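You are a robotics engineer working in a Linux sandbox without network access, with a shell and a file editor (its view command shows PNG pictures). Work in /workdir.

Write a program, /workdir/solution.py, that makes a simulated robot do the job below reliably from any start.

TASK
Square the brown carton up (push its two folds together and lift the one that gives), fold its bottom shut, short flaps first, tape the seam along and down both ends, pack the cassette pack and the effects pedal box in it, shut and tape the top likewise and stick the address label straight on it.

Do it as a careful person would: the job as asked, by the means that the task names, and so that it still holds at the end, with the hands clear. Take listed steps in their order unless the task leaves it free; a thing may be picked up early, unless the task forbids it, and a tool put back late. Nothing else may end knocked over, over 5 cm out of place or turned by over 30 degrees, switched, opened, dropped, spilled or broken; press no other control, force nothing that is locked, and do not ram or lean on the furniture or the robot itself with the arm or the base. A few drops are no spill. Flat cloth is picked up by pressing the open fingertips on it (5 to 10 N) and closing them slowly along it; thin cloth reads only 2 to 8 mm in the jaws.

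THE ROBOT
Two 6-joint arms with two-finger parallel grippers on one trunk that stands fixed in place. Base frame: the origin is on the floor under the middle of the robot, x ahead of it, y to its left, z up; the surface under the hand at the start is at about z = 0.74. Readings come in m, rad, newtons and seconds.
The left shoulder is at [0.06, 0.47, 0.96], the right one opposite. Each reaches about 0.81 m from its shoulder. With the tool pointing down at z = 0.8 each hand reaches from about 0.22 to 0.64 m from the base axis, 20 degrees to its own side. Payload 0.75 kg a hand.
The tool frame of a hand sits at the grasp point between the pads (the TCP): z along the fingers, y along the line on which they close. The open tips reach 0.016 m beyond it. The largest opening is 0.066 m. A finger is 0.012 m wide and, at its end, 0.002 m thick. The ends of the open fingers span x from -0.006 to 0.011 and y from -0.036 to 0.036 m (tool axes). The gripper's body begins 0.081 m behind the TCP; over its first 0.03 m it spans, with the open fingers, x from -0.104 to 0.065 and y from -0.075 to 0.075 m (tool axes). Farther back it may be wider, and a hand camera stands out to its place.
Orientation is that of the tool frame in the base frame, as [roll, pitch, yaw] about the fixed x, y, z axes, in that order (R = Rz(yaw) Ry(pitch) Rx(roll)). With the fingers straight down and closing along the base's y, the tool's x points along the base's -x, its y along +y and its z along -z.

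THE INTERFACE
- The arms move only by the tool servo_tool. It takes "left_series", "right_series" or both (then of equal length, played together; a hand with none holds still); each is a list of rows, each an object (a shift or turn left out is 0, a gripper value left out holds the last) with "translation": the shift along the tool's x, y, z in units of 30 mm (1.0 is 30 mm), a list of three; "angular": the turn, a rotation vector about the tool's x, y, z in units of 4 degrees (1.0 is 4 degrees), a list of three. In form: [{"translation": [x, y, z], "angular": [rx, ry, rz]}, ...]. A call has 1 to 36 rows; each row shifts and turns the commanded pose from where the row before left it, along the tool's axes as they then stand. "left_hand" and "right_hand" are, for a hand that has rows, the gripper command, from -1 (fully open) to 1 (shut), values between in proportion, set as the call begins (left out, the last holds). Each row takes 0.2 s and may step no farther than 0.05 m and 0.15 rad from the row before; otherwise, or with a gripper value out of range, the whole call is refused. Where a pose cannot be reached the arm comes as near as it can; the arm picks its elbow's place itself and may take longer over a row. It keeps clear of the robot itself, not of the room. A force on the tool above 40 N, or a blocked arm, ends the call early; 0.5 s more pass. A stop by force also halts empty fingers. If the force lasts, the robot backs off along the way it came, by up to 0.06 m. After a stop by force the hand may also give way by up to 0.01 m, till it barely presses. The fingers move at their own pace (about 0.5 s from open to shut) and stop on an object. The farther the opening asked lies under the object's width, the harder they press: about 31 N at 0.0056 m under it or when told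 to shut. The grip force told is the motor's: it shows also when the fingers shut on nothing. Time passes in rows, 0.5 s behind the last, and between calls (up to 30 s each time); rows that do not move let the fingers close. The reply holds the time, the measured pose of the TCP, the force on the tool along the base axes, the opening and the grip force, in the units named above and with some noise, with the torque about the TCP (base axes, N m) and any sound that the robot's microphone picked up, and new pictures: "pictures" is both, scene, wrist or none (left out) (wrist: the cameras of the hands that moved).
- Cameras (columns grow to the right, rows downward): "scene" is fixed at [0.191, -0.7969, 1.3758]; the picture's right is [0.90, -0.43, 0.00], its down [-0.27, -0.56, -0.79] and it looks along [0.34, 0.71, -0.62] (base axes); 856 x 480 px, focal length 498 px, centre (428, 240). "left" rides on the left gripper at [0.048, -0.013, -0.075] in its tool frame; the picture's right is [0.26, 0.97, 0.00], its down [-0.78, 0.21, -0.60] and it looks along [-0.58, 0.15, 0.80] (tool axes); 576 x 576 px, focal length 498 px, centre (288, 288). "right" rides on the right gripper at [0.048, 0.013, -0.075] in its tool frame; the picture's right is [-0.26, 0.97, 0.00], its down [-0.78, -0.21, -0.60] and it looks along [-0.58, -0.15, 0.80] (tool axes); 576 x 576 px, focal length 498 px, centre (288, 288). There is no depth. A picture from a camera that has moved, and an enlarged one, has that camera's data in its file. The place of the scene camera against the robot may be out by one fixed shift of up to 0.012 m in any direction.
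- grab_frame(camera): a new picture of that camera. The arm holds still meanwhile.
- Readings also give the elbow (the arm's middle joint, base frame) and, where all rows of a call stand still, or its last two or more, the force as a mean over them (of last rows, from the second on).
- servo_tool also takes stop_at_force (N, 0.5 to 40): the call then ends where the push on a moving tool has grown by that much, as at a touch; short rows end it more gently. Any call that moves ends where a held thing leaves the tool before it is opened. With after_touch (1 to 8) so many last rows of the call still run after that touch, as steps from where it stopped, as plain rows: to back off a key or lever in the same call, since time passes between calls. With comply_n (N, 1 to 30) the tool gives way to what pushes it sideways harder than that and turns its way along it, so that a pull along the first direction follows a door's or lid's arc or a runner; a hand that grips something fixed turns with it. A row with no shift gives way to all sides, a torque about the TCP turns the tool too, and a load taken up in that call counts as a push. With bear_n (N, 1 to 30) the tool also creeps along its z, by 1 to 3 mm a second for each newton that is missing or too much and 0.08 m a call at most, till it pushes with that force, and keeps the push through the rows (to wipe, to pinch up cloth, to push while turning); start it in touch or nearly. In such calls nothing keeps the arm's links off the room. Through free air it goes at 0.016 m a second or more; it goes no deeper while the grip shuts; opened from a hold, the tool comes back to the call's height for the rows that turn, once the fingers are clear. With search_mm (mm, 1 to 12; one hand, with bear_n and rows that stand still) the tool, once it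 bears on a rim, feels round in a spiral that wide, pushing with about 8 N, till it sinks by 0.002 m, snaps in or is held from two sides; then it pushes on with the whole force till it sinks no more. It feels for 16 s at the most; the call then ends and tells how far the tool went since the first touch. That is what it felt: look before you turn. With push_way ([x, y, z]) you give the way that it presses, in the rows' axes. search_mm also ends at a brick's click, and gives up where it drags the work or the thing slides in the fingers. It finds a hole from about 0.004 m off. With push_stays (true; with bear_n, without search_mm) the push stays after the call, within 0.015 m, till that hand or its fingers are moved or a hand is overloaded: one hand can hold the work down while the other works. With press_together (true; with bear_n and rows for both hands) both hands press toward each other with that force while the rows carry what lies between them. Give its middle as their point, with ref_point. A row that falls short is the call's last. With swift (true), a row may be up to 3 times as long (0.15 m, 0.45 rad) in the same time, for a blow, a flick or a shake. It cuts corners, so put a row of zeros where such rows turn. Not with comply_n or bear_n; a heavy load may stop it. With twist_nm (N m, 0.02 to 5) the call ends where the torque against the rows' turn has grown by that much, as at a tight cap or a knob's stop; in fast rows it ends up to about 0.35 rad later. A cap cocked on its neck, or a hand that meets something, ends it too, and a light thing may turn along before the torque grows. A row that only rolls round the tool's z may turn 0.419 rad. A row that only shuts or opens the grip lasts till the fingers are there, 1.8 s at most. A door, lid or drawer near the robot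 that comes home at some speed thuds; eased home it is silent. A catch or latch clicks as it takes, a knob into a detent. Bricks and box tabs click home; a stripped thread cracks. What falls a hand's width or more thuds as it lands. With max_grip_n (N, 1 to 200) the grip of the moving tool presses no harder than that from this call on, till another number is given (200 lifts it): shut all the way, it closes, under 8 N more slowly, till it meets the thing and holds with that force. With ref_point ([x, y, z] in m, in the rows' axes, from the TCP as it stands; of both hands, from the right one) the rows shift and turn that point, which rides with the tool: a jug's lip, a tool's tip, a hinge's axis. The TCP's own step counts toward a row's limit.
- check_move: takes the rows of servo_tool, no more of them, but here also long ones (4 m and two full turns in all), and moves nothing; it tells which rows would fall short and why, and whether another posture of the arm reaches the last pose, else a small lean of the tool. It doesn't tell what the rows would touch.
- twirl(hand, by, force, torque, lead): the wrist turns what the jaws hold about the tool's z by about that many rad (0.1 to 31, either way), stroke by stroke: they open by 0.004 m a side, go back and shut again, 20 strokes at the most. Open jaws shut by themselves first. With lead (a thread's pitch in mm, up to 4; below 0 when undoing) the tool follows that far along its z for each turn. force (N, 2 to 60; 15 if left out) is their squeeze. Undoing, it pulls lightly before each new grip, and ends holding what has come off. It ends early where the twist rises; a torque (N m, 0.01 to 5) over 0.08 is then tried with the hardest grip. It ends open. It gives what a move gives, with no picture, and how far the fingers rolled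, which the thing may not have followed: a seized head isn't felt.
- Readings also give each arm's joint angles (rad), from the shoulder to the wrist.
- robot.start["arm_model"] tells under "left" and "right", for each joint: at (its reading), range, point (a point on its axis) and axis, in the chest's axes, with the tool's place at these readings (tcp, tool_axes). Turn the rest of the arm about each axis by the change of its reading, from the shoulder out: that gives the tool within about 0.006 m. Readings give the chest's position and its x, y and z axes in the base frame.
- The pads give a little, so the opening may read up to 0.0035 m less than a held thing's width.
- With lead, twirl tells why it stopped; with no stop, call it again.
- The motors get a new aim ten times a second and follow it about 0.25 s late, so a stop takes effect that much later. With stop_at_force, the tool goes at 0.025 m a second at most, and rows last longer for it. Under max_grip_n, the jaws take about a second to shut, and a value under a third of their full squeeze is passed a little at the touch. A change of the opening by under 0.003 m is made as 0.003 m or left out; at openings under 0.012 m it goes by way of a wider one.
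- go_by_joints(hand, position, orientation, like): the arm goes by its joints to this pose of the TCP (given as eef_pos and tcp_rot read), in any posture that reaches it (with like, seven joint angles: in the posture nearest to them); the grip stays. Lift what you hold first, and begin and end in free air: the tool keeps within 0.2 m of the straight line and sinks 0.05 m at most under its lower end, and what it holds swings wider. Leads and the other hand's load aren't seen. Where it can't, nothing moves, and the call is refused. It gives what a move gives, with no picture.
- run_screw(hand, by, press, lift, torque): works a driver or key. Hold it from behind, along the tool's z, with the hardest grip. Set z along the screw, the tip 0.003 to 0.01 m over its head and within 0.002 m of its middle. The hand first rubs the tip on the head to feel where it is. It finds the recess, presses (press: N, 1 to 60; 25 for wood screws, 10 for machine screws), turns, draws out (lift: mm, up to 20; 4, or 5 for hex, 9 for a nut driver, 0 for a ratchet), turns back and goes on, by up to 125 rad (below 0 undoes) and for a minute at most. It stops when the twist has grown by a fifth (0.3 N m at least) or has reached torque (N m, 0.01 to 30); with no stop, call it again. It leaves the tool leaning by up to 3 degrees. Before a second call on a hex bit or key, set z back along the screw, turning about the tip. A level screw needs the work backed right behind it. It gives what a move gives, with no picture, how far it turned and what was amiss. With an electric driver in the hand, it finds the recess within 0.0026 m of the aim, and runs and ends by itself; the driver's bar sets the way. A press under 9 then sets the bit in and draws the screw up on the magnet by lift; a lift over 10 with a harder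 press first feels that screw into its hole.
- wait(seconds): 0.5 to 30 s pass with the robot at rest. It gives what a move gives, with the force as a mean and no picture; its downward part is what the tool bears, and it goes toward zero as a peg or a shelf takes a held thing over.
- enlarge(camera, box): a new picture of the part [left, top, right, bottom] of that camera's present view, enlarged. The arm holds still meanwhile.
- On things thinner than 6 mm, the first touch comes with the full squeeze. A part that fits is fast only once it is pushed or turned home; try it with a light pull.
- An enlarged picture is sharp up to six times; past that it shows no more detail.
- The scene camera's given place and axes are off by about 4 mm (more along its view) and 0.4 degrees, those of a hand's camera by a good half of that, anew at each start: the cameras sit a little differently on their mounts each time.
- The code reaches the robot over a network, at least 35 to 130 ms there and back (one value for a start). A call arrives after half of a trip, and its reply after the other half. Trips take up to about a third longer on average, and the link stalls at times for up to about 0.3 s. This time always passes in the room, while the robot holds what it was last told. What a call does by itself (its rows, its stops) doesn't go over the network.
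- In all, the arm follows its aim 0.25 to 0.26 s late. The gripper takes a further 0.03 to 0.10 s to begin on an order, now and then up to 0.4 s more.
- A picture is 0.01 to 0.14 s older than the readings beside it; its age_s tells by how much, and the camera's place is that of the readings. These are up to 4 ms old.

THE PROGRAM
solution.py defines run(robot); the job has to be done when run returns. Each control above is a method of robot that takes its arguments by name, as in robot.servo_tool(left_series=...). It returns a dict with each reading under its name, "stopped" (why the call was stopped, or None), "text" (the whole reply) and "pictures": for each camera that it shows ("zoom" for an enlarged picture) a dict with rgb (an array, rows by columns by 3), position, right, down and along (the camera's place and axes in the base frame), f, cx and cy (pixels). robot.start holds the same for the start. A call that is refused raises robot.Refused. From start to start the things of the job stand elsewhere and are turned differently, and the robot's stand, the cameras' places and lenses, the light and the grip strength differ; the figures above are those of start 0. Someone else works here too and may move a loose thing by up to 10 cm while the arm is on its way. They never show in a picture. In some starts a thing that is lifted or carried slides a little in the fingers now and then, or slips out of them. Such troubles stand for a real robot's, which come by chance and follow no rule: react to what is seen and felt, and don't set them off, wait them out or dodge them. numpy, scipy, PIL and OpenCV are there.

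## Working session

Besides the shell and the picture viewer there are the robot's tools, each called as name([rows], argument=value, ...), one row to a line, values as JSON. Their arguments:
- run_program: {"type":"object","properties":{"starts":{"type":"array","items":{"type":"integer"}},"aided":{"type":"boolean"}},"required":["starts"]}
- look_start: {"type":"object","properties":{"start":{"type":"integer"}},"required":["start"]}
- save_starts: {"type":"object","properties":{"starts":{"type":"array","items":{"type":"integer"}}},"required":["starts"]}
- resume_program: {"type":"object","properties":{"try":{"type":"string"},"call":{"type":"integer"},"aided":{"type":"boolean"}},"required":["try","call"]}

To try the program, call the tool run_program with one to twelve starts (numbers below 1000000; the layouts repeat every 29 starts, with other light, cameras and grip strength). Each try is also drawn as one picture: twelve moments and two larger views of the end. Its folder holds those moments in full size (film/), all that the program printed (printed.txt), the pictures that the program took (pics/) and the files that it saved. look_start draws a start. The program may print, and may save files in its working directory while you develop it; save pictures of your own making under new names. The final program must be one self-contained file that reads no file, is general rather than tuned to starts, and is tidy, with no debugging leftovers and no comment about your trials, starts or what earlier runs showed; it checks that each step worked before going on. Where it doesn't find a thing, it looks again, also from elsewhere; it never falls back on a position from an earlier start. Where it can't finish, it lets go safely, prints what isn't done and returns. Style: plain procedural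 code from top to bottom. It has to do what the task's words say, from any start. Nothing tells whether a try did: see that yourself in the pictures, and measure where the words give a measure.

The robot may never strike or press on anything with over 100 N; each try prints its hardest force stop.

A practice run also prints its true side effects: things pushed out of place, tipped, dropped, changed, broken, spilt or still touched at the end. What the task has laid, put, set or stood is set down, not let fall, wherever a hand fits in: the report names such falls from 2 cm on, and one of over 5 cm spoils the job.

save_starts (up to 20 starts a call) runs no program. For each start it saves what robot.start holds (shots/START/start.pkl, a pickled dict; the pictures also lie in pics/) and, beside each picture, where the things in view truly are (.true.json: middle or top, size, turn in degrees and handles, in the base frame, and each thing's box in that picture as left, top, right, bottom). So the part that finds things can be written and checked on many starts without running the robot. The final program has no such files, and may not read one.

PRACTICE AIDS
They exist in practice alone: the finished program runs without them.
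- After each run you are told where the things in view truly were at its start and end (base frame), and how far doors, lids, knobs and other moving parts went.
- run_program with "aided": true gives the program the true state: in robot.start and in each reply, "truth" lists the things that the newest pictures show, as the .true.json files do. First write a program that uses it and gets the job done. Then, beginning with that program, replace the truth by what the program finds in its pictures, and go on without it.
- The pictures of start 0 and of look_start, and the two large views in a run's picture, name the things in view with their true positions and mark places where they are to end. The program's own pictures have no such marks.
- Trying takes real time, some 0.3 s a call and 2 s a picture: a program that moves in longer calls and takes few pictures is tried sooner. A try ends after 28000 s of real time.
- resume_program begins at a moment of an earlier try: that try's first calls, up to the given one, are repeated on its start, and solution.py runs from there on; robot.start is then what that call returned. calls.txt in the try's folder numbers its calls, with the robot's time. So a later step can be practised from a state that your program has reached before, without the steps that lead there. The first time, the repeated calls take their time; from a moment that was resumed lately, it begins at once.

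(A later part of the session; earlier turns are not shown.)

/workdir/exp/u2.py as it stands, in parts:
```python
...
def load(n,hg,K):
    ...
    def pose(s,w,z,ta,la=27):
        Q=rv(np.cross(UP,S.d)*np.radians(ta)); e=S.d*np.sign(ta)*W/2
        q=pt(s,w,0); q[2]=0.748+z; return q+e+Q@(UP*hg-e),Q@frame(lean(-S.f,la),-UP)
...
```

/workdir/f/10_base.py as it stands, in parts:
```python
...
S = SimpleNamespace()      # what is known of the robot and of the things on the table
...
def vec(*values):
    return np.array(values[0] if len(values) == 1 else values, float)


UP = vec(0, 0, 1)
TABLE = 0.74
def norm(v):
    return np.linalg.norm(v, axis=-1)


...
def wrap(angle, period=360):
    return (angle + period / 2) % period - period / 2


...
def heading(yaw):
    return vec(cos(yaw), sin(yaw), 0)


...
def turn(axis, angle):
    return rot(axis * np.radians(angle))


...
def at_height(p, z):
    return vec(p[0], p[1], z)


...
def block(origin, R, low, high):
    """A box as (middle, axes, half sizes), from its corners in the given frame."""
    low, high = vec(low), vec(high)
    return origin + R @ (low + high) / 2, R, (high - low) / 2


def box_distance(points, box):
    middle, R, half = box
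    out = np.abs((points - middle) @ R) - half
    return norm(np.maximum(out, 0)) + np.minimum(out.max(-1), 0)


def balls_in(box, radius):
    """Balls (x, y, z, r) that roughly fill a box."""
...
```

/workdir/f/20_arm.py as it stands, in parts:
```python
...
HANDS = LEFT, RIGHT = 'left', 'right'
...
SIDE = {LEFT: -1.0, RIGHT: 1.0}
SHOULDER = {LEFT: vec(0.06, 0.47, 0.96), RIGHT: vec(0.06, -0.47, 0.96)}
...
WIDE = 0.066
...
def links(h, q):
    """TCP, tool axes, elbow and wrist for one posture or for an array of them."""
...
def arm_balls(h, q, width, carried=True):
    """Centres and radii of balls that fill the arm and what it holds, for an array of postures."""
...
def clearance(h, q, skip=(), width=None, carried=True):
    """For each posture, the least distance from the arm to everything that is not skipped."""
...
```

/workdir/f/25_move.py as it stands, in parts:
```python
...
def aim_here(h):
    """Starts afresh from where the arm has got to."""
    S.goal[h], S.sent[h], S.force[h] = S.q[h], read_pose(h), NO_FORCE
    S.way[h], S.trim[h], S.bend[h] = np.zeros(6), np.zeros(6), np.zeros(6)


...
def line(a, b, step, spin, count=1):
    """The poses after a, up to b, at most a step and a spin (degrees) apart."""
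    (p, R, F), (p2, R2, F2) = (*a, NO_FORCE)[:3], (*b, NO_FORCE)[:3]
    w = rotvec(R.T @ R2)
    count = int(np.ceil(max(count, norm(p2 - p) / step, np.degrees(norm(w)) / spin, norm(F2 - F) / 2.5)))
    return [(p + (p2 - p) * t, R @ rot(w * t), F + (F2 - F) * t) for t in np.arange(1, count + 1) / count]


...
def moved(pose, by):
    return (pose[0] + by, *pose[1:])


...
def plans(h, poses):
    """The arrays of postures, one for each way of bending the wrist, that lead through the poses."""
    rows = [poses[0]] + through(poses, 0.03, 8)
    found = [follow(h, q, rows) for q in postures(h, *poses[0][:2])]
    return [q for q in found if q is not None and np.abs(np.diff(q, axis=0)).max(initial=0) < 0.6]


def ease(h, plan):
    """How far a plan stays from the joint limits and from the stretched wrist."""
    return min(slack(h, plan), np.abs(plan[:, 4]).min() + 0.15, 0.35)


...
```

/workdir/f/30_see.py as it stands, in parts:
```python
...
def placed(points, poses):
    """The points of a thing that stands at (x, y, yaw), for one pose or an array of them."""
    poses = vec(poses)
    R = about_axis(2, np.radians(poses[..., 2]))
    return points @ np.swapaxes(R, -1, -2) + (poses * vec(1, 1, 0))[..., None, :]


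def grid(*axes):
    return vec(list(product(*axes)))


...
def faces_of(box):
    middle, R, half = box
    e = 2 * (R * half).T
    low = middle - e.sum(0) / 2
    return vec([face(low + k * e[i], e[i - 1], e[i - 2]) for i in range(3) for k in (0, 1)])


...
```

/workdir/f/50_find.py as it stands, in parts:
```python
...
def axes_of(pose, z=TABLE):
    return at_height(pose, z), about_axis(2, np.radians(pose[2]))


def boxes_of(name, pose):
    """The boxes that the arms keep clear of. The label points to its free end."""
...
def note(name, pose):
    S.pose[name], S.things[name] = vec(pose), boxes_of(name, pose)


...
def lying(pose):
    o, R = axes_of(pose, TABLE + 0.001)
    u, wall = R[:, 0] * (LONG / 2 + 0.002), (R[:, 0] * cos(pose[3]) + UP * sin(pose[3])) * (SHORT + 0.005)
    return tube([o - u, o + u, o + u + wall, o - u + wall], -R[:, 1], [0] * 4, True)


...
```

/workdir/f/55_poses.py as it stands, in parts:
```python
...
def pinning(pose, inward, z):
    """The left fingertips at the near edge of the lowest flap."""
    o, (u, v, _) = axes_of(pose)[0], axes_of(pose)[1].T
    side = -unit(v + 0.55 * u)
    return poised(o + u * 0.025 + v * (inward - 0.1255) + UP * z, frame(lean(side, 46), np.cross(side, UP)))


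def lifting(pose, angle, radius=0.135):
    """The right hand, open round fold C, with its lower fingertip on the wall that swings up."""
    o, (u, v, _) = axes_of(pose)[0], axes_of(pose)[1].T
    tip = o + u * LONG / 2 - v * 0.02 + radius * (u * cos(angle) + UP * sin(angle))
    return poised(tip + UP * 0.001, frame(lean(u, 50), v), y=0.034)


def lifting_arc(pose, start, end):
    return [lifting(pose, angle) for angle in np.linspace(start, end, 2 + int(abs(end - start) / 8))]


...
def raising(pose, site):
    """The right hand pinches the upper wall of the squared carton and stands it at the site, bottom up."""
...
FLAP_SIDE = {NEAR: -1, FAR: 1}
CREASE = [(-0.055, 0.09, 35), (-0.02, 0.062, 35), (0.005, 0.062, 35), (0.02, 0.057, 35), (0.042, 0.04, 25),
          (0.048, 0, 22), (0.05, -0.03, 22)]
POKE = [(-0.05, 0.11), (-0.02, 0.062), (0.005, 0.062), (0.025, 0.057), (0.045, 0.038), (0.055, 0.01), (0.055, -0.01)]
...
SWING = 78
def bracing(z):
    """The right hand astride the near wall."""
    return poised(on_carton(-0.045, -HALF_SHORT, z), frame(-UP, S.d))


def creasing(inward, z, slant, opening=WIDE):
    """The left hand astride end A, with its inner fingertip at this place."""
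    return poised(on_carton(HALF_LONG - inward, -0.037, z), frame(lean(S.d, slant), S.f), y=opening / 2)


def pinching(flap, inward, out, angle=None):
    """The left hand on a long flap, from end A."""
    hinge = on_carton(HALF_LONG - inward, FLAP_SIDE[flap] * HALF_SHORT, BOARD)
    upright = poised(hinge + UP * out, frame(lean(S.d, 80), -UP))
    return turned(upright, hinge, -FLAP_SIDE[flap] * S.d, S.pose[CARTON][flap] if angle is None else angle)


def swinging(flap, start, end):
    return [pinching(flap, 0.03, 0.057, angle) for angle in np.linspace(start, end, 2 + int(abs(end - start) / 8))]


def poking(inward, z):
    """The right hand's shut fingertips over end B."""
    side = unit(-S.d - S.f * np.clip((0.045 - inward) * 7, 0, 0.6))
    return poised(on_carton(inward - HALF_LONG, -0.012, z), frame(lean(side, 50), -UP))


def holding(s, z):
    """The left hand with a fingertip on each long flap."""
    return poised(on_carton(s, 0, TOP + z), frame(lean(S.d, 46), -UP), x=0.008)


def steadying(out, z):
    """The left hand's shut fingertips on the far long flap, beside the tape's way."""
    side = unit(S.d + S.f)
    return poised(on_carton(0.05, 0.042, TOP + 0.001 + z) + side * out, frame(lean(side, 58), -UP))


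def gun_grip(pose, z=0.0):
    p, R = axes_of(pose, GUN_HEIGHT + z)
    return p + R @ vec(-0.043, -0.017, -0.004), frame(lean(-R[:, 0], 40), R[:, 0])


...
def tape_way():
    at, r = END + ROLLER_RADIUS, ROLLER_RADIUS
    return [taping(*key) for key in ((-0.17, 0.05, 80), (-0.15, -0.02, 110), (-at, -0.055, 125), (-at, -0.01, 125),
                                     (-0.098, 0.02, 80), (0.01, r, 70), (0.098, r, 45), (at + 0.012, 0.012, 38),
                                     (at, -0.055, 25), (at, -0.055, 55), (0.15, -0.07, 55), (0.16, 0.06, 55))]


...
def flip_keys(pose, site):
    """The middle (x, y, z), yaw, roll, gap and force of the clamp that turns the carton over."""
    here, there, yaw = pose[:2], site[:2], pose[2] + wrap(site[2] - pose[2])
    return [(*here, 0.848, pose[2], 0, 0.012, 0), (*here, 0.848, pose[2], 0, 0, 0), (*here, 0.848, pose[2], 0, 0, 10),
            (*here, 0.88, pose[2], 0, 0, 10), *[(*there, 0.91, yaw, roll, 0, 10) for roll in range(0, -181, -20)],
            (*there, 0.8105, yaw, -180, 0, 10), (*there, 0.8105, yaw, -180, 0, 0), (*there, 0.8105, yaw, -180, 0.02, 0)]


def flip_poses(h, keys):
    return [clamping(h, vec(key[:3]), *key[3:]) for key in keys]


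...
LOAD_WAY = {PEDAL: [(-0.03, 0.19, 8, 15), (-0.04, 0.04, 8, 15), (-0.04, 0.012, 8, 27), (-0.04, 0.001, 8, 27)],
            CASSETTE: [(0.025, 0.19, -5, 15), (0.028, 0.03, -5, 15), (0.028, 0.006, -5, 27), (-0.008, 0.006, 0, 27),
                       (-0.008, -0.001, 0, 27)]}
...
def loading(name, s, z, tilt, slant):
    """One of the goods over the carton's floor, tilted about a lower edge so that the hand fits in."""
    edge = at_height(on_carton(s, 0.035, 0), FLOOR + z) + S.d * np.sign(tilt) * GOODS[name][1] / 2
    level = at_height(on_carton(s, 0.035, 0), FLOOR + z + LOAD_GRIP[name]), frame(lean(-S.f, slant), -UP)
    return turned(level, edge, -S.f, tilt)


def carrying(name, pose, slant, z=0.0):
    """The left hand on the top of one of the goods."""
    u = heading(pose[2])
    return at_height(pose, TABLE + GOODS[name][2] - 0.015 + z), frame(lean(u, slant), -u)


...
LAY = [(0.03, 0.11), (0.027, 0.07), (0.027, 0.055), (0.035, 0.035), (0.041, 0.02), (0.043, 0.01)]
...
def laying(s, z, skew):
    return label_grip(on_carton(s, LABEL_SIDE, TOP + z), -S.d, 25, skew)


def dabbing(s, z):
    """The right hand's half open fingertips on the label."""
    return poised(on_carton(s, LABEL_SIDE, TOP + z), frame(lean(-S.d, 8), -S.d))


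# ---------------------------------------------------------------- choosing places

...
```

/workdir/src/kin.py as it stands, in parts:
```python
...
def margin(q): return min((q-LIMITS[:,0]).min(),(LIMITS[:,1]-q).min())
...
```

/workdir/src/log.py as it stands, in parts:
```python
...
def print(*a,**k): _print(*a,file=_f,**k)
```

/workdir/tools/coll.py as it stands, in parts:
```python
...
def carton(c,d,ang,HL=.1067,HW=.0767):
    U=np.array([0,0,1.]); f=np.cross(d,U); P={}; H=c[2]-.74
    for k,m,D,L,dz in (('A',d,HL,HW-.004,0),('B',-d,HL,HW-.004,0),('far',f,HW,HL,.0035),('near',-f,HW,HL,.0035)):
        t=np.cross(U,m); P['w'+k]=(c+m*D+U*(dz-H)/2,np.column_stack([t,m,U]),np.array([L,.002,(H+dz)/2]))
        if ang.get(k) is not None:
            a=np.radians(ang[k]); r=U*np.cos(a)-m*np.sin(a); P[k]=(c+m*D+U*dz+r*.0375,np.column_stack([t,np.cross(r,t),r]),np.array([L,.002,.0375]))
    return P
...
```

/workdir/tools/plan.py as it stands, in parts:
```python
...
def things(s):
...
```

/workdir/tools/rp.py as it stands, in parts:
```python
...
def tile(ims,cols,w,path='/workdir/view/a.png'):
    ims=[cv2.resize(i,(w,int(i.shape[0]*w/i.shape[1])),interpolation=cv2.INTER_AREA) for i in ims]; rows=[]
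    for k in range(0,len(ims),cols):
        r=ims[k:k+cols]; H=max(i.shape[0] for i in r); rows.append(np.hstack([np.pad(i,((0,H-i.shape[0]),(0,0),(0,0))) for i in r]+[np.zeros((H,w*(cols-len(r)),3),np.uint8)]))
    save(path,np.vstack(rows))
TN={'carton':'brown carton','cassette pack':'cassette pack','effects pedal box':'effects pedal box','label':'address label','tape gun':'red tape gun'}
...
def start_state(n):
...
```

```bash
cd /workdir; python3 - <<'E'
import pickle,numpy as np
np.set_printoptions(precision=3,suppress=True,linewidth=220)
L=pickle.load(open('view/layouts.pkl','rb')); print(type(L)); k=list(L)[0]; print(L[k] if isinstance(L,dict) else k)
E
cat tools/v1.py; ls runs | tail -5; ls shots; ls view
```

```text
<class 'dict'>
{'found': {'tape gun': array([ 0.528, -0.58 , -9.644]), 'carton': array([  0.463,  -0.2  , -55.686]), 'label': array([  0.615,   0.032, 141.187]), 'effects pedal box': array([   0.355,    0.137, -136.743]), 'cassette pack': array([   0.476,    0.025, -104.69 ])}, 'truth': {'carton': array([  0.459,  -0.203, -56.   ]), 'cassette pack': array([ 0.473,  0.024, 75.   ]), 'effects pedal box': array([   0.35 ,    0.133, -138.   ]), 'label': array([   0.612,    0.03 , -219.   ]), 'tape gun': None}, 'edges': (np.float64(0.2640000000000001), np.float64(0.25600000000000006)), 'leaflet': [(array([ 0.835, -0.221,  0.867]), array([[ 0.042,  0.5  , -0.865],
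       [-0.999,  0.021, -0.036],
       [ 0.   ,  0.866,  0.5  ]]), array([0.21 , 0.155, 0.017])), (array([ 0.91 , -0.217,  0.87 ]), array([[ 0.999, -0.042,  0.   ],
       [ 0.042,  0.999,  0.   ],
       [ 0.   ,  0.   ,  1.   ]]), array([0.035, 0.21 , 0.13 ]))]}
exec(open('/workdir/tools/rp.py').read())
ims=[]; _bf=best_fit; L={}
def best_fit(*a): r=_bf(*a); S.last=r[2]; return r
for n in map(int,sys.argv[1:]) if sys.argv[1:] else range(29):
    st,T=start_state(n); v=S.scene; out=[]; im=v.rgb.copy(); t0=time.time(); P={}
    for name in (GUN,CARTON,LABEL,PEDAL,CASSETTE):
        x=spot(v,name); e=perr(x,tpose(T,name),name); out.append(f'{"--" if x is None else "?" if e is None else round(norm(e[:2]))} {S.last:.2f}'); P[name]=x
        if x is not None: draw(v,shape_of(name),x,name,im=im); note(name,x)
    print(n,' | '.join(out),round(S.near_edge,3),round(S.left_edge,3)); L[n]=dict(found=P,truth={k:tpose(T,k) for k in TN},edges=(S.near_edge,S.left_edge),leaflet=S.things['leaflet'])
    for a,b in (((S.near_edge,-0.7),(S.near_edge,S.left_edge)),((S.near_edge,S.left_edge),(0.8,S.left_edge))): cv2.line(im,*[tuple(project(v,vec(*p,TABLE)).astype(int).tolist()) for p in (a,b)],(255,0,255),2)
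    ims.append(im)
tile(ims,6,320); pickle.dump(L,open('/workdir/view/layouts.pkl','wb'))
093_start16
094_start20
094_start9
095_start9
096_start9
0
1
10
11
12
13
14
15
16
17
18
19
2
20
21
22
23
24
25
26
27
28
3
4
5
6
7
8
9
a.png
b.png
layouts.pkl
```

View /workdir/start0/pics/000_scene.png

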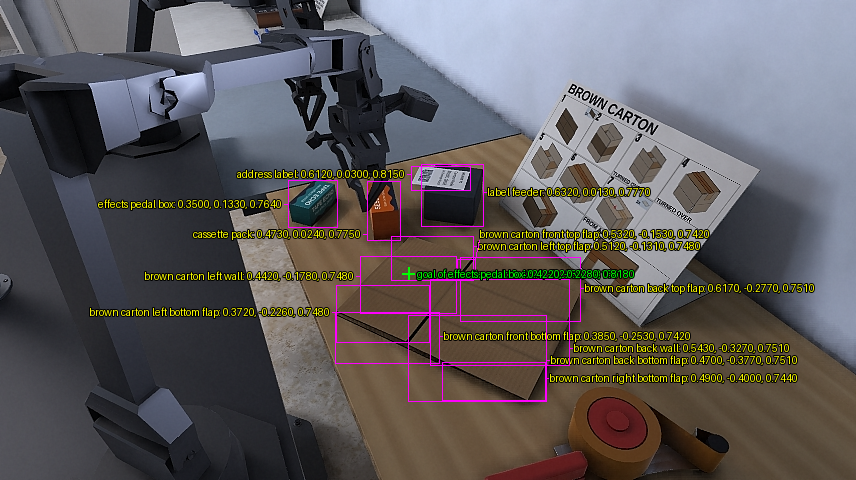

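```bash
cd /workdir; cat > tools/top.py <<'E'
exec(open('/workdir/tools/rp.py').read())
LAYOUTS=pickle.load(open('/workdir/view/layouts.pkl','rb'))
def lpose(n,k):
    l=LAYOUTS[n]; t=l['truth'][k]; return t if t is not None else l['found'][k]
def topview(things,edges,title='',extra=()):
    K=300; im=np.full((225,390,3),255,np.uint8); px=lambda p:(int((0.48-p[1])*K),int((0.93-p[0])*K))
    cv2.line(im,px((edges[0],-0.9)),px((edges[0],edges[1])),(0,0,0)); cv2.line(im,px((edges[0],edges[1])),px((1,edges[1])),(0,0,0))
    col={CARTON:(160,110,50),CASSETTE:(255,120,0),PEDAL:(0,150,150),LABEL:(60,60,200),GUN:(220,0,0)}
    for k,bs in things.items():
        for m,R,h in bs:
            if k in ('wall','unseen'): continue
            P=vec([m+R@(h*s) for s in product((1,-1),repeat=3)]); H=cv2.convexHull(np.array([px(p) for p in P])); cv2.polylines(im,[H],True,col.get(k,(120,120,120)),1)
    for a,b,c in extra: cv2.line(im,px(a),px(b),c,1)
    cv2.putText(im,title,(3,14),0,0.5,(0,0,0)); cv2.rectangle(im,(0,0),(389,224),(200,200,200)); return im
E
python3 - <<'E'
exec(open('/workdir/tools/top.py').read())
ims=[]
for n in range(29):
    th={'leaflet':LAYOUTS[n]['leaflet']}; ex=[]
    for k in TN:
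        p=lpose(n,k)
        if p is not None:
            th[k]=boxes_of(k,p)
            if k in (LABEL,CARTON): ex.append((p[:2],p[:2]+heading(p[2])[:2]*0.07,(0,200,0)))
    S.rim=BOTTOM_UP; site=vec(0.43,-0.14,130); th['site']=[block(*axes_of(site),(-END,-0.078,0),(END,0.078,0.1))]
    ims.append(topview(th,LAYOUTS[n]['edges'],str(n),ex))
    print(n,lpose(n,CARTON),lpose(n,LABEL),lpose(n,GUN),np.round(LAYOUTS[n]['edges'],2))
tile(ims,5,390)
E
```

```text
0 [  0.459  -0.203 -56.   ] [   0.612    0.03  -219.   ] [ 0.528 -0.58  -9.644] [0.26 0.26]
1 [  0.415  -0.232 -16.   ] [   0.543    0.196 -206.   ] [ 0.531 -0.491 15.   ] [0.26 0.32]
2 [  0.49   -0.055 -90.   ] [   0.62    0.24 -180.  ] [ 0.53  -0.497 10.552] [0.32 0.4 ]
3 [   0.486   -0.189 -100.   ] [   0.643    0.169 -201.   ] [ 0.527 -0.561 -1.573] [0.31 0.3 ]
4 [   0.435   -0.139 -103.004] [   0.633    0.138 -179.   ] [ 0.528 -0.497 36.   ] [0.26 0.36]
5 [  0.464  -0.137 -59.   ] [   0.646    0.123 -214.   ] [ 0.546 -0.461 34.   ] [0.31 0.36]
6 [  0.44   -0.155 -90.   ] [   0.57    0.14 -180.  ] [ 0.475 -0.585 10.018] [0.25 0.31]
7 [   0.509   -0.198 -104.   ] [   0.652    0.161 -205.   ] [  0.565  -0.563 -10.723] [0.31 0.3 ]
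8 [  0.371  -0.123 -81.   ] [   0.631    0.093 -175.   ] [ 0.493 -0.558 -7.   ] [0.26 0.35]
9 [  0.49   -0.055 -90.   ] [   0.62    0.24 -180.  ] [ 0.529 -0.486 10.   ] [0.32 0.4 ]
10 [   0.513   -0.158 -105.   ] [   0.511    0.137 -145.   ] [ 0.489 -0.593 30.62 ] [0.26 0.3 ]
11 [  0.488  -0.128 -95.   ] [   0.62    0.24 -180.  ] [ 0.529 -0.486 10.352] [0.31 0.41]
12 [  0.419  -0.112 -75.   ] [   0.615    0.141 -195.   ] [ 0.571 -0.543 15.198] [0.26 0.35]
13 [  0.345  -0.143 -95.   ] [   0.47    0.14 -180.  ] [ 0.381 -0.59  10.814] [0.18 0.3 ]
14 [  0.477  -0.092 -75.   ] [   0.573    0.306 -188.   ] [  0.653  -0.467 -12.256] [0.31 0.4 ]
15 [   0.484   -0.125 -107.   ] [   0.58     0.199 -166.   ] [ 0.558 -0.536 32.247] [0.32 0.35]
16 [   0.531   -0.17  -121.   ] [   0.509    0.039 -189.   ] [ 0.55  -0.633  6.316] [0.31 0.31]
17 [  0.488  -0.139 -76.   ] [   0.456    0.247 -177.   ] [ 0.544 -0.506 26.558] [0.27 0.36]
18 [  0.398  -0.156 -87.   ] [   0.642    0.114 -166.   ] [ 0.559 -0.506  1.   ] [0.28 0.37]
19 [   0.542   -0.153 -142.18 ] [   0.633    0.146 -207.   ] [  0.584  -0.532 -11.667] [0.31 0.3 ]
20 [  0.41   -0.121 -75.   ] [   0.561    0.03  -175.   ] [ 0.43  -0.551  8.   ] [0.24 0.22]
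21 [  0.475  -0.126 -76.   ] [   0.567    0.071 -160.   ] [ 0.55  -0.574 -2.58 ] [0.22 0.35]
22 [  0.477  -0.153 -80.   ] [   0.518    0.068 -166.   ] [ 0.514 -0.532 -6.374] [0.27 0.36]
23 [  0.362  -0.117 -51.182] [   0.601    0.157 -177.   ] [ 0.493 -0.503 32.908] [0.2 0.4]
24 [   0.444   -0.12  -110.   ] [   0.52    0.14 -180.  ] [ 0.424 -0.581 10.241] [0.21 0.31]
25 [   0.575   -0.219 -120.   ] [   0.584    0.134 -185.   ] [ 0.594 -0.656 25.635] [0.32 0.25]
26 [  0.471  -0.112 -90.   ] [   0.635    0.229 -154.   ] [ 0.613 -0.56  37.066] [0.31 0.36]
27 [   0.474   -0.115 -100.   ] [   0.573    0.218 -195.   ] [ 0.475 -0.539  9.   ] [0.27 0.36]
28 [  0.344  -0.069 -74.613] [   0.528    0.163 -186.   ] [  0.501  -0.577 -11.54 ] [0.22 0.3 ]
```

View /workdir/view/a.png

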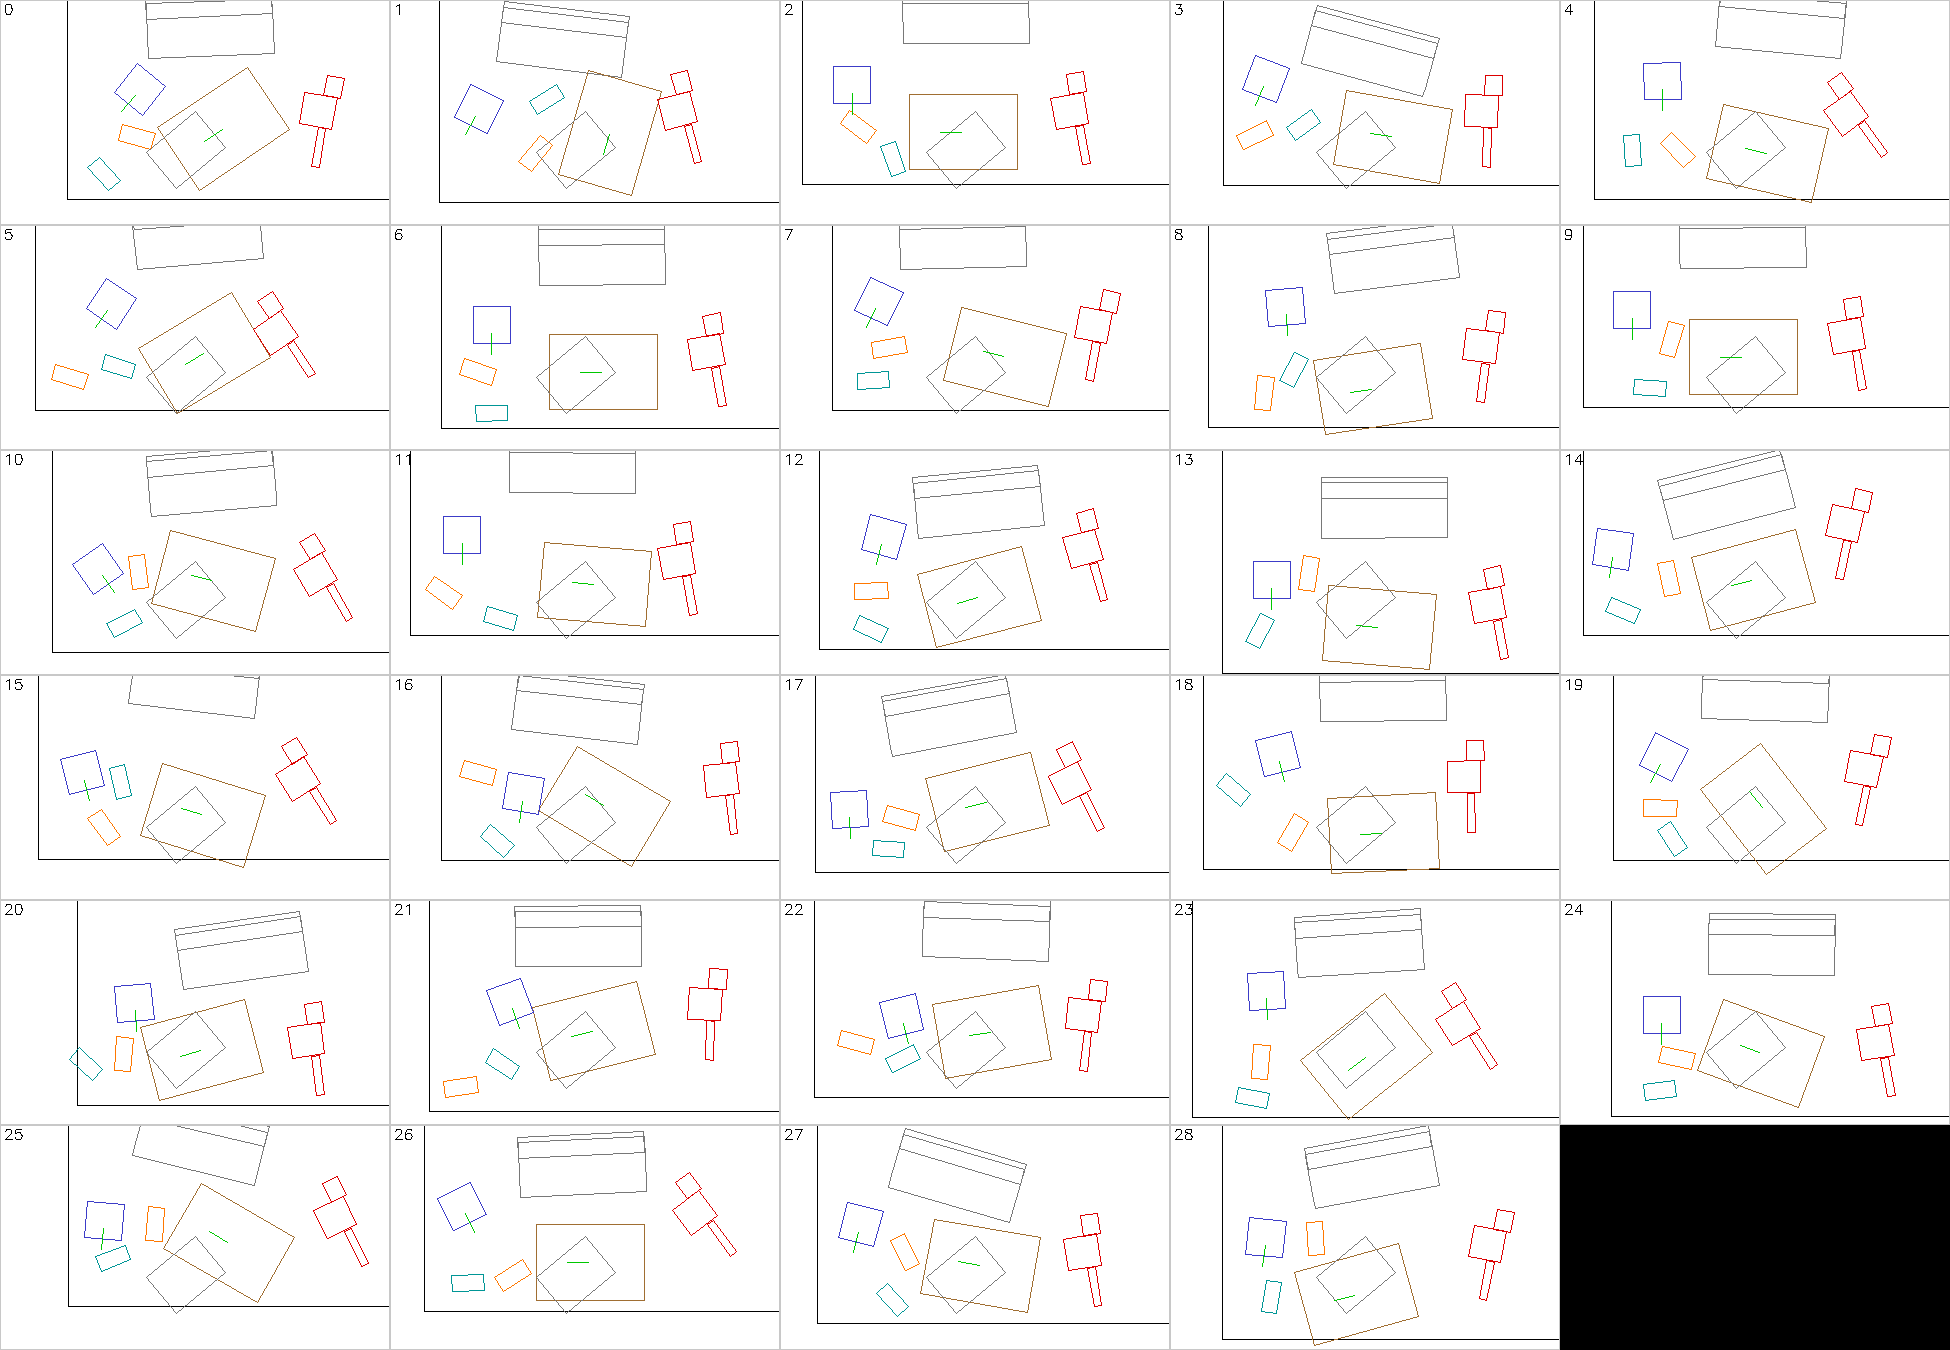

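```bash
cd /workdir; ls src; grep -h -A7 -E "^def (gm|gpose|side|holder|push|go|creaser|flappinch|poker|lpinch|touch)\(" src/*.py | grep -v '^--' | cut -c1-220 | head -90
```

```text
base0.py
clamp0.py
clamp1.py
dev1.py
fold0.py
fold1.py
gbj.py
gun0.py
kin.py
log.py
mot0.py
mot1.py
mot2.py
off9.py
tape0.py
def creaser(a,z,ga,w,s=0.04):
    R=frame(lean(S.d,ga),S.f); e=R[:,1]*np.sign(R[:,1]@-S.d)
    return pt(HL-a,s-HW,z)-e*w/2-R[:,2]*0.016,R
def poker(m,s,w,z,ga):
    R=frame(lean(m,ga),-UP); return pt(s,w,z)-R[:,2]*0.016,R
def about(pose,P,w): Q=rv(w); return P+Q@(pose[0]-P),Q@pose[1]
def arc(r,be,off=0.003):
    be=np.radians(be); return r*np.sin(be)-off*np.cos(be),0.0035+r*np.cos(be)+off*np.sin(be)
def go(h,P,**k): play(**{h:P},**k); sh(h); guard()
def flappinch(m,side,a,r,ga):
    R=frame(lean(m,ga),-UP); return S.c+m*(HL-a)+S.f*side*HW+UP*(0.0035+r)-R[:,2]*0.016,R
def holder(s,w,z,ga=46):
    R=frame(lean(S.d,ga),-UP); return pt(s,w,z)-R@A(0.008,0,0.016),R
def lpinch(P,a,pitch,sg=1):
    R=frame(lean(-a,90-pitch),np.cross(UP,a)*sg); return P-R[:,2]*0.016,R
def gpose(ro,d,el):
    # travel direction d (horizontal), handle elevation el
    el=np.radians(el); u=-(d*np.cos(el)+UP*np.sin(el)); w=np.cross(-d,UP); Rg=np.column_stack([u,np.cross(w,u),w])
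    R=Rg@S.g[1].T; return A(ro)-R@S.g[0],R
def gpath(*way,d,step=0.01,turn=5):
    out=[]
    for (a,ea),(b,eb) in zip(way,way[1:]):
        n=max(1,int(np.ceil(max(np.linalg.norm(A(b)-a)/step,abs(eb-ea)/turn))))
def touch(h,d=-UP,far=0.04,step=0.004,lag=0.0025,coarse=0):
    # creep along d till the hand stops following
    if coarse: mv(h,S.cmd[h][0]+d*coarse,step=0.008)
    moving=bool(coarse)
    for k in range(int(far/step)):
        p0=meas(S.r,h)[0]; mv(h,S.cmd[h][0]+d*step); g=(meas(S.r,h)[0]-p0)@d
        if g>step-lag+0.001: moving=True
        elif moving and g<step-lag: return True
def touch(h,d=-UP,far=0.04,step=0.004,lag=0.004,coarse=0):
    if coarse: mv(h,S.cmd[h][0]+d*coarse,step=0.008)
    for k in range(int(far/step)):
        mv(h,S.cmd[h][0]+d*step)
        if (S.cmd[h][0]-meas(S.r,h)[0])@d>lag: return True
    return False
def cam_in_tool(h):
    s=SIDE[h]
def push(h,F,n=4):
    ensure(); F0=S.F[h]; return [(*S.cmd[h],F0+(A(F)-F0)*k/n) for k in range(1,n+1)]
def gm(*K,step=0.005,left=None):
    S.at['right']=S.g[0]; play(right=gway([S.k,*K],step),left=left); S.k=K[-1]; gs(K[-1])
def gs(tag=''):
    p,R=meas(S.r,'right'); ro=p+R@S.g[0]-S.c-UP*0.005; u=(R@S.g[1])[:,0]; F=A(S.r['right_contact_force']); L=A(S.r['left_contact_force'])
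    print(f'[{S.calls}]',A(tag).round(3),'roller s,w,z',(A(ro@S.d,ro@S.f,ro[2])*1000).round(1),'el',np.degrees(np.arctan2(-u[2],-u@S.d)).round(1),'F',A(F@S.d,F@S.f,F[2]).round(1),'L',A(L@S.d,L@S.f,L[2]).round(1),'T',(A(S
def see():
    g=S.g; gunsee(0.2); S.g=g; look(); pic('left')
def side(z,s=0.06,w=0.058,k=1.0,ga=58): return poker(unit(S.d+S.f*k),s,w,z,ga)
def corner(e,a0,a1,el0,el1,F,T=2.0,n=4):
    out=[]
    for t in np.linspace(0,1,n+1):
        a=np.radians(a0+(a1-a0)*t); c,s=np.cos(a),np.sin(a); out.append((e-c*0.0115,s*0.0115,el0+(el1-el0)*t,F*c+T*s,-F*s+T*c))
    return out
```

```bash
cd /workdir; cat src/tape0.py | cut -c1-260; grep -h -A8 "^def gunsee" src/*.py | cut -c1-220; ls runs | tr '\n' ' '; grep -l "u3\|side(0.006" runs/*/solution.py 2>/dev/null | tail -3; ls runs/096_start9
```

```text
def rp(s,z,w=0): return pt(s,w,0.005+z)
def gway(K,step=0.005):
    # rows of s, z, elevation, force along d, force up
    K=A(K); out=[]
    for a,b in zip(K,K[1:]):
        n=int(max(1,np.ceil(max(np.hypot(*(b-a)[:2])/step,abs(b[2]-a[2])/4,np.hypot(*(b-a)[3:])/2.5))))
        for k in range(1,n+1):
            x=a+(b-a)*k/n; out.append((*gpose(rp(x[0],x[1]),S.d,x[2]),S.d*x[3]+UP*x[4]))
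    return out
def gm(*K,step=0.005,left=None):
    S.at['right']=S.g[0]; play(right=gway([S.k,*K],step),left=left); S.k=K[-1]; gs(K[-1])
def gs(tag=''):
    p,R=meas(S.r,'right'); ro=p+R@S.g[0]-S.c-UP*0.005; u=(R@S.g[1])[:,0]; F=A(S.r['right_contact_force']); L=A(S.r['left_contact_force'])
    print(f'[{S.calls}]',A(tag).round(3),'roller s,w,z',(A(ro@S.d,ro@S.f,ro[2])*1000).round(1),'el',np.degrees(np.arctan2(-u[2],-u@S.d)).round(1),'F',A(F@S.d,F@S.f,F[2]).round(1),'L',A(L@S.d,L@S.f,L[2]).round(1),'T',(A(S.r['right_torque'])@S.f).round(2),S.r['r
def see():
    g=S.g; gunsee(0.2); S.g=g; look(); pic('left')
def side(z,s=0.06,w=0.058,k=1.0,ga=58): return poker(unit(S.d+S.f*k),s,w,z,ga)
def corner(e,a0,a1,el0,el1,F,T=2.0,n=4):
    out=[]
    for t in np.linspace(0,1,n+1):
        a=np.radians(a0+(a1-a0)*t); c,s=np.cos(a),np.sin(a); out.append((e-c*0.0115,s*0.0115,el0+(el1-el0)*t,F*c+T*s,-F*s+T*c))
    return out
def gunsee(half=0.15,at=None,h='right'):
    p,R=meas(S.r,h)
    r=zoom(p+R@S.g[0]*0.8 if at is None else at,half,cam=S.cam); S.n+=1
    T=truth(r); g=T.get('red tape gun')
    if g:
        c,Rg=gunpose(g,R@S.g[1]); ro=c+Rg@ROLLER; S.g=(R.T@(ro-p),R.T@Rg)
        print('   roller',ro.round(3),'u',Rg[:,0].round(2),'w',Rg[:,2].round(2),'in tool',(S.g[0]*1000).round(0),'rot',"psi",np.degrees(np.arctan2(S.g[1][2,0],abs(S.g[1][0,0]))).round(1),"yaw",np.degrees(S.g[1][1,0]).rou
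    new=[(n,T[n]) for n in T if 'tape' in n and n!='red tape gun']
    if new: print('   ',new)
002_start1 004_start1 005_start9 006_start9 007_start9 008_start9 009_start9 010_start9 011_start9 012_start9 013_start9 014_start9 015_start9 016_start9 017_start9 018_start9 019_start9 020_start33 020_start9 021_start9 022_start9 023_start9 024_start9 025_start9 026_start9 027_start9 028_start9 029_start9 030_start9 031_start9 032_start9 033_start9 034_start9 035_start9 036_start9 037_start9 038_start9 039_start9 040_start9 041_start9 042_start9 043_start9 044_start9 045_start9 046_start9 047_start9 048_start9 049_start9 050_start38 050_start9 051_start2 051_start24 051_start28 052_start9 053_start9 054_start9 055_start9 056_start9 057_start9 058_start9 059_start9 060_start9 061_start9 062_start9 063_start9 064_start9 065_start9 066_start9 067_start9 068_start9 069_start9 070_start9 071_start38 071_start9 072_start9 073_start9 074_start9 075_start9 076_start9 077_start9 078_start9 079_start9 080_start9 081_start9 082_start9 083_start9 084_start9 085_start9 086_start9 087_start9 088_start9 089_start9 090_start9 091_start20 091_start3 091_start38 091_start9 092_start0 092_start16 092_start20 092_start9 093_start16 094_start20 094_start9 095_start9 096_start9 runs/090_start9/solution.py
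runs/095_start9/solution.py
runs/096_start9/solution.py
calls.txt
film
film.png
log.txt
pics
printed.txt
rec.pkl
solution.py
verbose.txt
```

```bash
cd /workdir; python3 - <<'E'
s=open('f/55_poses.py').read()
i=s.index('# ---------------------------------------------------------------- choosing places')
open('f/55_poses.py','w').write(s[:i])
E
cat > f/58_places.py <<'E'
# ---------------------------------------------------------------- choosing places
# A move is (hand, opening, poses).

LOOSE = (CARTON, *GOODS)


def nominal_gun():
    (p, R), (p2, R2) = gun_grip(np.zeros(3)), axes_of(np.zeros(3), GUN_HEIGHT)
    R = turn(R[:, 1], 5) @ R
    return R.T @ (p2 - p), R.T @ R2


def squaring_moves(pose):
    return [(LEFT, 0, [pinning(pose, -0.02, 0.08), pinning(pose, -0.02, 0), pinning(pose, 0.035, 0.003)]),
            (RIGHT, WIDE, [moved(lifting(pose, 0, 0.172), UP * 0.07), lifting(pose, 0, 0.172), *lifting_arc(pose, 0, 148)]),
            (RIGHT, WIDE, raising(vec(*pose[:3], 90), S.site))]


def working_moves(site):
    """What the hands do with the carton when it stands at the site."""
    moves = [(h, WIDE * (h == LEFT), flip_poses(h, flip_keys(site, site))) for h in HANDS]
    for rim in (BOTTOM_UP, UPRIGHT):
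        S.c, S.d, S.f = at_height(site, rim), heading(site[2]), heading(site[2] - 90)
        moves += [(LEFT, 0.04, [pinching(flap, -0.05, 0.075, 0), *swinging(flap, 0, SWING)]) for flap in FLAP_SIDE]
        moves += [(RIGHT, 0.033, [bracing(0.09), bracing(-0.007)]), (LEFT, WIDE, [creasing(*key) for key in CREASE]),
                  (RIGHT, 0, [poking(*key) for key in POKE]), (LEFT, WIDE, [holding(0.1, 0.09), holding(0.06, 0)]),
                  (LEFT, 0, [steadying(0.05, 0.04), steadying(0, 0)]), (RIGHT, 0.03, tape_way())]
    moves += [(RIGHT, WIDE, [loading(name, *key) for key in LOAD_WAY[name]]) for name in GOODS]
    return moves + [(LEFT, 0.01, [laying(*key, 0) for key in LAY]), (RIGHT, 0.04, [dabbing(-0.05, 0.04), dabbing(0.05, 0)])]


def best_plan(h, opening, poses, skip):
    """The best postures for a move, and their worth: it is below 0 where the move leaves no margin."""
    def plan_worth(plan):
        return min(ease(h, plan) - 0.1, 10 * (clearance(h, plan, (*skip, 'arm', 'table'), opening).min() - 0.008),
                   5 * (0.598 - norm(links(h, plan)[3] - SHOULDER[h]).max()))
    return max(((plan, plan_worth(plan)) for plan in plans(h, poses)), key=lambda found: found[1], default=(None, -1))


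def worth(moves, skip=LOOSE):
    return min(best_plan(*move_, skip)[1] for move_ in moves)


def swept(moves):
    """The balls near the table that the arms fill in these moves."""
    balls = []
    for h, opening, poses in moves:
        plan = best_plan(h, opening, poses, LOOSE)[0]
        if plan is not None:
            centres, radii = arm_balls(h, plan, opening)
            balls += list(np.column_stack([centres.reshape(-1, 3), np.tile(radii, len(plan))]))
    return vec([ball for ball in balls if ball[2] - ball[3] < TABLE + 0.1]).reshape(-1, 4)


def lying_balls(pose, angles):
    """Points all over the lying carton, as it is opened to these angles."""
    faces = np.vstack([lying(vec(*pose[:3], angle))[0] for angle in angles])
    shares = grid(*[np.linspace(0, 1, 6)] * 2)
    points = faces[:, :1] + shares @ (faces[:, [1, 3]] - faces[:, :1])
    return np.pad(points.reshape(-1, 3), ((0, 0), (0, 1)))


def gap_to(balls, boxes):
    return min((box_distance(balls[:, :3], box) - balls[:, 3]).min() for box in boxes)


def fixed_boxes():
    return [box for name, boxes in S.things.items() if name not in LOOSE for box in boxes]


def edge_gap(points):
    """How far the points stay within the table's edges."""
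    return min(points[:, 0].min() - S.near_edge, S.left_edge - points[:, 1].max())


def site_balls(site):
    return balls_in(block(*axes_of(site), (-END, -0.1, 0), (END, 0.1, 0.1)), 0.02)


def choose_site():
    """The place at which both hands work best on the standing carton."""
    def site_worth(site):
        corners = placed(grid((-END, END), (-HALF_SHORT, HALF_SHORT), [0]), site)
        return min(worth(working_moves(site)), 10 * (edge_gap(corners) + 0.015),
                   10 * (gap_to(site_balls(site), fixed_boxes()) - 0.01))

    S.gun = nominal_gun()
    S.site = max(grid(np.arange(0.41, 0.48, 0.02), (-0.12, -0.135, -0.15), (124, 130)), key=site_worth)


def squaring_worth(pose, start):
    """How well the flat carton can be opened at a pose, after it has been slid there from the start."""
    way = np.vstack([lying_balls(step, [0]) for step in np.linspace(start, pose, 6)])
    room = min(gap_to(lying_balls(start, [0]), fixed_boxes()) - 0.002, 0.01)
    if gap_to(way, fixed_boxes()) < room:
        return -1
    return min(10 * (edge_gap(pinning(pose, -0.02, 0)[0][None] + vec(0.008, 0, 0)) - 0.01),
               10 * (gap_to(lying_balls(pose, (90, 120, 148)), fixed_boxes()) - 0.01), worth(squaring_moves(pose)))


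def squaring_place():
    """The pose at which to open the flat carton: its present one if that will do."""
    start = S.pose[CARTON]
    if squaring_worth(start, start) > 0:
        return start
    options = grid(np.arange(0.42, 0.55, 0.03), np.arange(-0.21, -0.05, 0.03), (-100, -88, -76))
    options[:, 2] = start[2] + wrap(options[:, 2] - start[2])
    return max(options, key=lambda pose: min(squaring_worth(pose, start), 0.15) - norm((pose - start) * vec(0.5, 0.5, 0.001)))


def carrying_way(name, start, end):
    """The left hand's best way to hold one of the goods: (worth, slant, turn at the start, turn at the end)."""
    def best_turn(pose, slant):
        return max((worth([(LEFT, WIDE, [carrying(name, pose + vec(0, 0, by), slant, z) for z in (0.08, 0)])], [name]), by)
                   for by in (0, 180))

    ways = [(slant, best_turn(start, slant), best_turn(end, slant)) for slant in (0, 12, 25)]
    return max((min(a[0], b[0]) - 0.0005 * slant, slant, a[1], b[1]) for slant, a, b in ways)


def room_at(name, pose, zone):
    """How far one of the goods would stay from the zone (balls), the other things and the table's edges."""
    box = boxes_of(name, pose)[0]
    corners = faces_of(box).reshape(-1, 3)
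    others = [other for key, boxes in S.things.items() if key != name for other in boxes]
    return min(gap_to(zone, [box]), gap_to(balls_in(box, 0.012), others) - 0.01, edge_gap(corners) + 0.01)


def parking_place(name, zone):
    options = S.rng.uniform((S.near_edge, -0.05, -90), (0.7, S.left_edge, 90), (1500, 3))
    scored = [(min(room_at(name, pose, zone), 0.03) - 0.03 * norm(pose[:2] - S.pose[name][:2]), pose) for pose in options]
    best = sorted(scored, key=lambda found: -found[0])[:25]
    return max(best, key=lambda found: found[0] + 0.2 * min(carrying_way(name, S.pose[name], found[1])[0], 0.05))[1]


E
cat > tools/w2.py <<'E'
exec(open('/workdir/tools/top.py').read())
ims=[]
def setup(n):
    start_state(n); l=LAYOUTS[n]; S.near_edge,S.left_edge=l['edges']; S.gap=0.02
    for k in TN: note(k,lpose(n,k))
    for h in HANDS: S.q[h]=vec(-SIDE[h]*0.6,-0.1,1.75,0,1.45,0); aim_here(h)
if __name__=='__main__':
  for n in map(int,sys.argv[1:]) if sys.argv[1:] else range(29):
    setup(n); t0=time.time(); choose_site(); t1=time.time(); start=S.pose[CARTON]; w0=squaring_worth(start,start); P=squaring_place(); t2=time.time()
    zone=np.vstack([swept(squaring_moves(P)+working_moves(S.site)),lying_balls(P,(90,120,148)),site_balls(S.site),*[lying_balls(x,[0]) for x in np.linspace(start,P,6)]])
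    out=[]; old={k:S.things[k] for k in TN}
    for name in GOODS:
        if gap_to(zone,S.things[name])<0.008:
            x=parking_place(name,zone); out.append(f'{name[:3]} room {room_at(name,x,zone)*1000:.0f} way {carrying_way(name,S.pose[name],x)[0]:.2f}'); note(name,x)
    print(n,S.site,round(worth(working_moves(S.site)),2),'sq',round(w0,2),*(['->',P,round(squaring_worth(P,start),2)] if P is not start else []),out,np.round([t1-t0,t2-t1,time.time()-t2]),flush=True)
    note(CARTON,P); th=dict(S.things); th['o']=old[CARTON]+old[PEDAL]+old[CASSETTE]; th['site']=[block(*axes_of(S.site),(-END,-0.078,0),(END,0.078,0.1))]
    z=zone[zone[:,2]-zone[:,3]<0.81]; ims.append(topview(th,(S.near_edge,S.left_edge),str(n),[(p,p,(255,0,255)) for p in z]))
  tile(ims,5,390)
E
time python3 tools/w2.py 0 1 2 8 19 25
```

```text
0 [  0.43  -0.15 130.  ] 0.09 sq -1 -> [  0.42  -0.06 -76.  ] -0.08 ['eff room 26 way 0.25', 'cas room 38 way 0.10'] [3. 2. 5.]
1 [  0.43  -0.15 130.  ] 0.09 sq -1 -> [  0.42  -0.21 -76.  ] -1 ['cas room 38 way 0.17'] [3. 1. 2.]
2 [  0.45   -0.135 130.   ] 0.07 sq -1 -> [  0.48  -0.06 -88.  ] -1 ['eff room 32 way 0.11'] [3. 2. 3.]
8 [  0.43  -0.15 130.  ] 0.09 sq -1 -> [  0.45  -0.09 -88.  ] 0.02 ['eff room 40 way 0.15'] [2. 2. 2.]
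19 [  0.45   -0.135 130.   ] 0.07 sq -1 -> [   0.54   -0.15 -100.  ] -1 ['eff room 31 way 0.19'] [2. 2. 2.]
25 [  0.45   -0.135 130.   ] 0.07 sq -1 -> [   0.54   -0.21 -100.  ] -1 ['cas room 20 way -1.00'] [2. 2. 2.]
real	0m46.145s
user	0m45.789s
sys	0m0.321s
```

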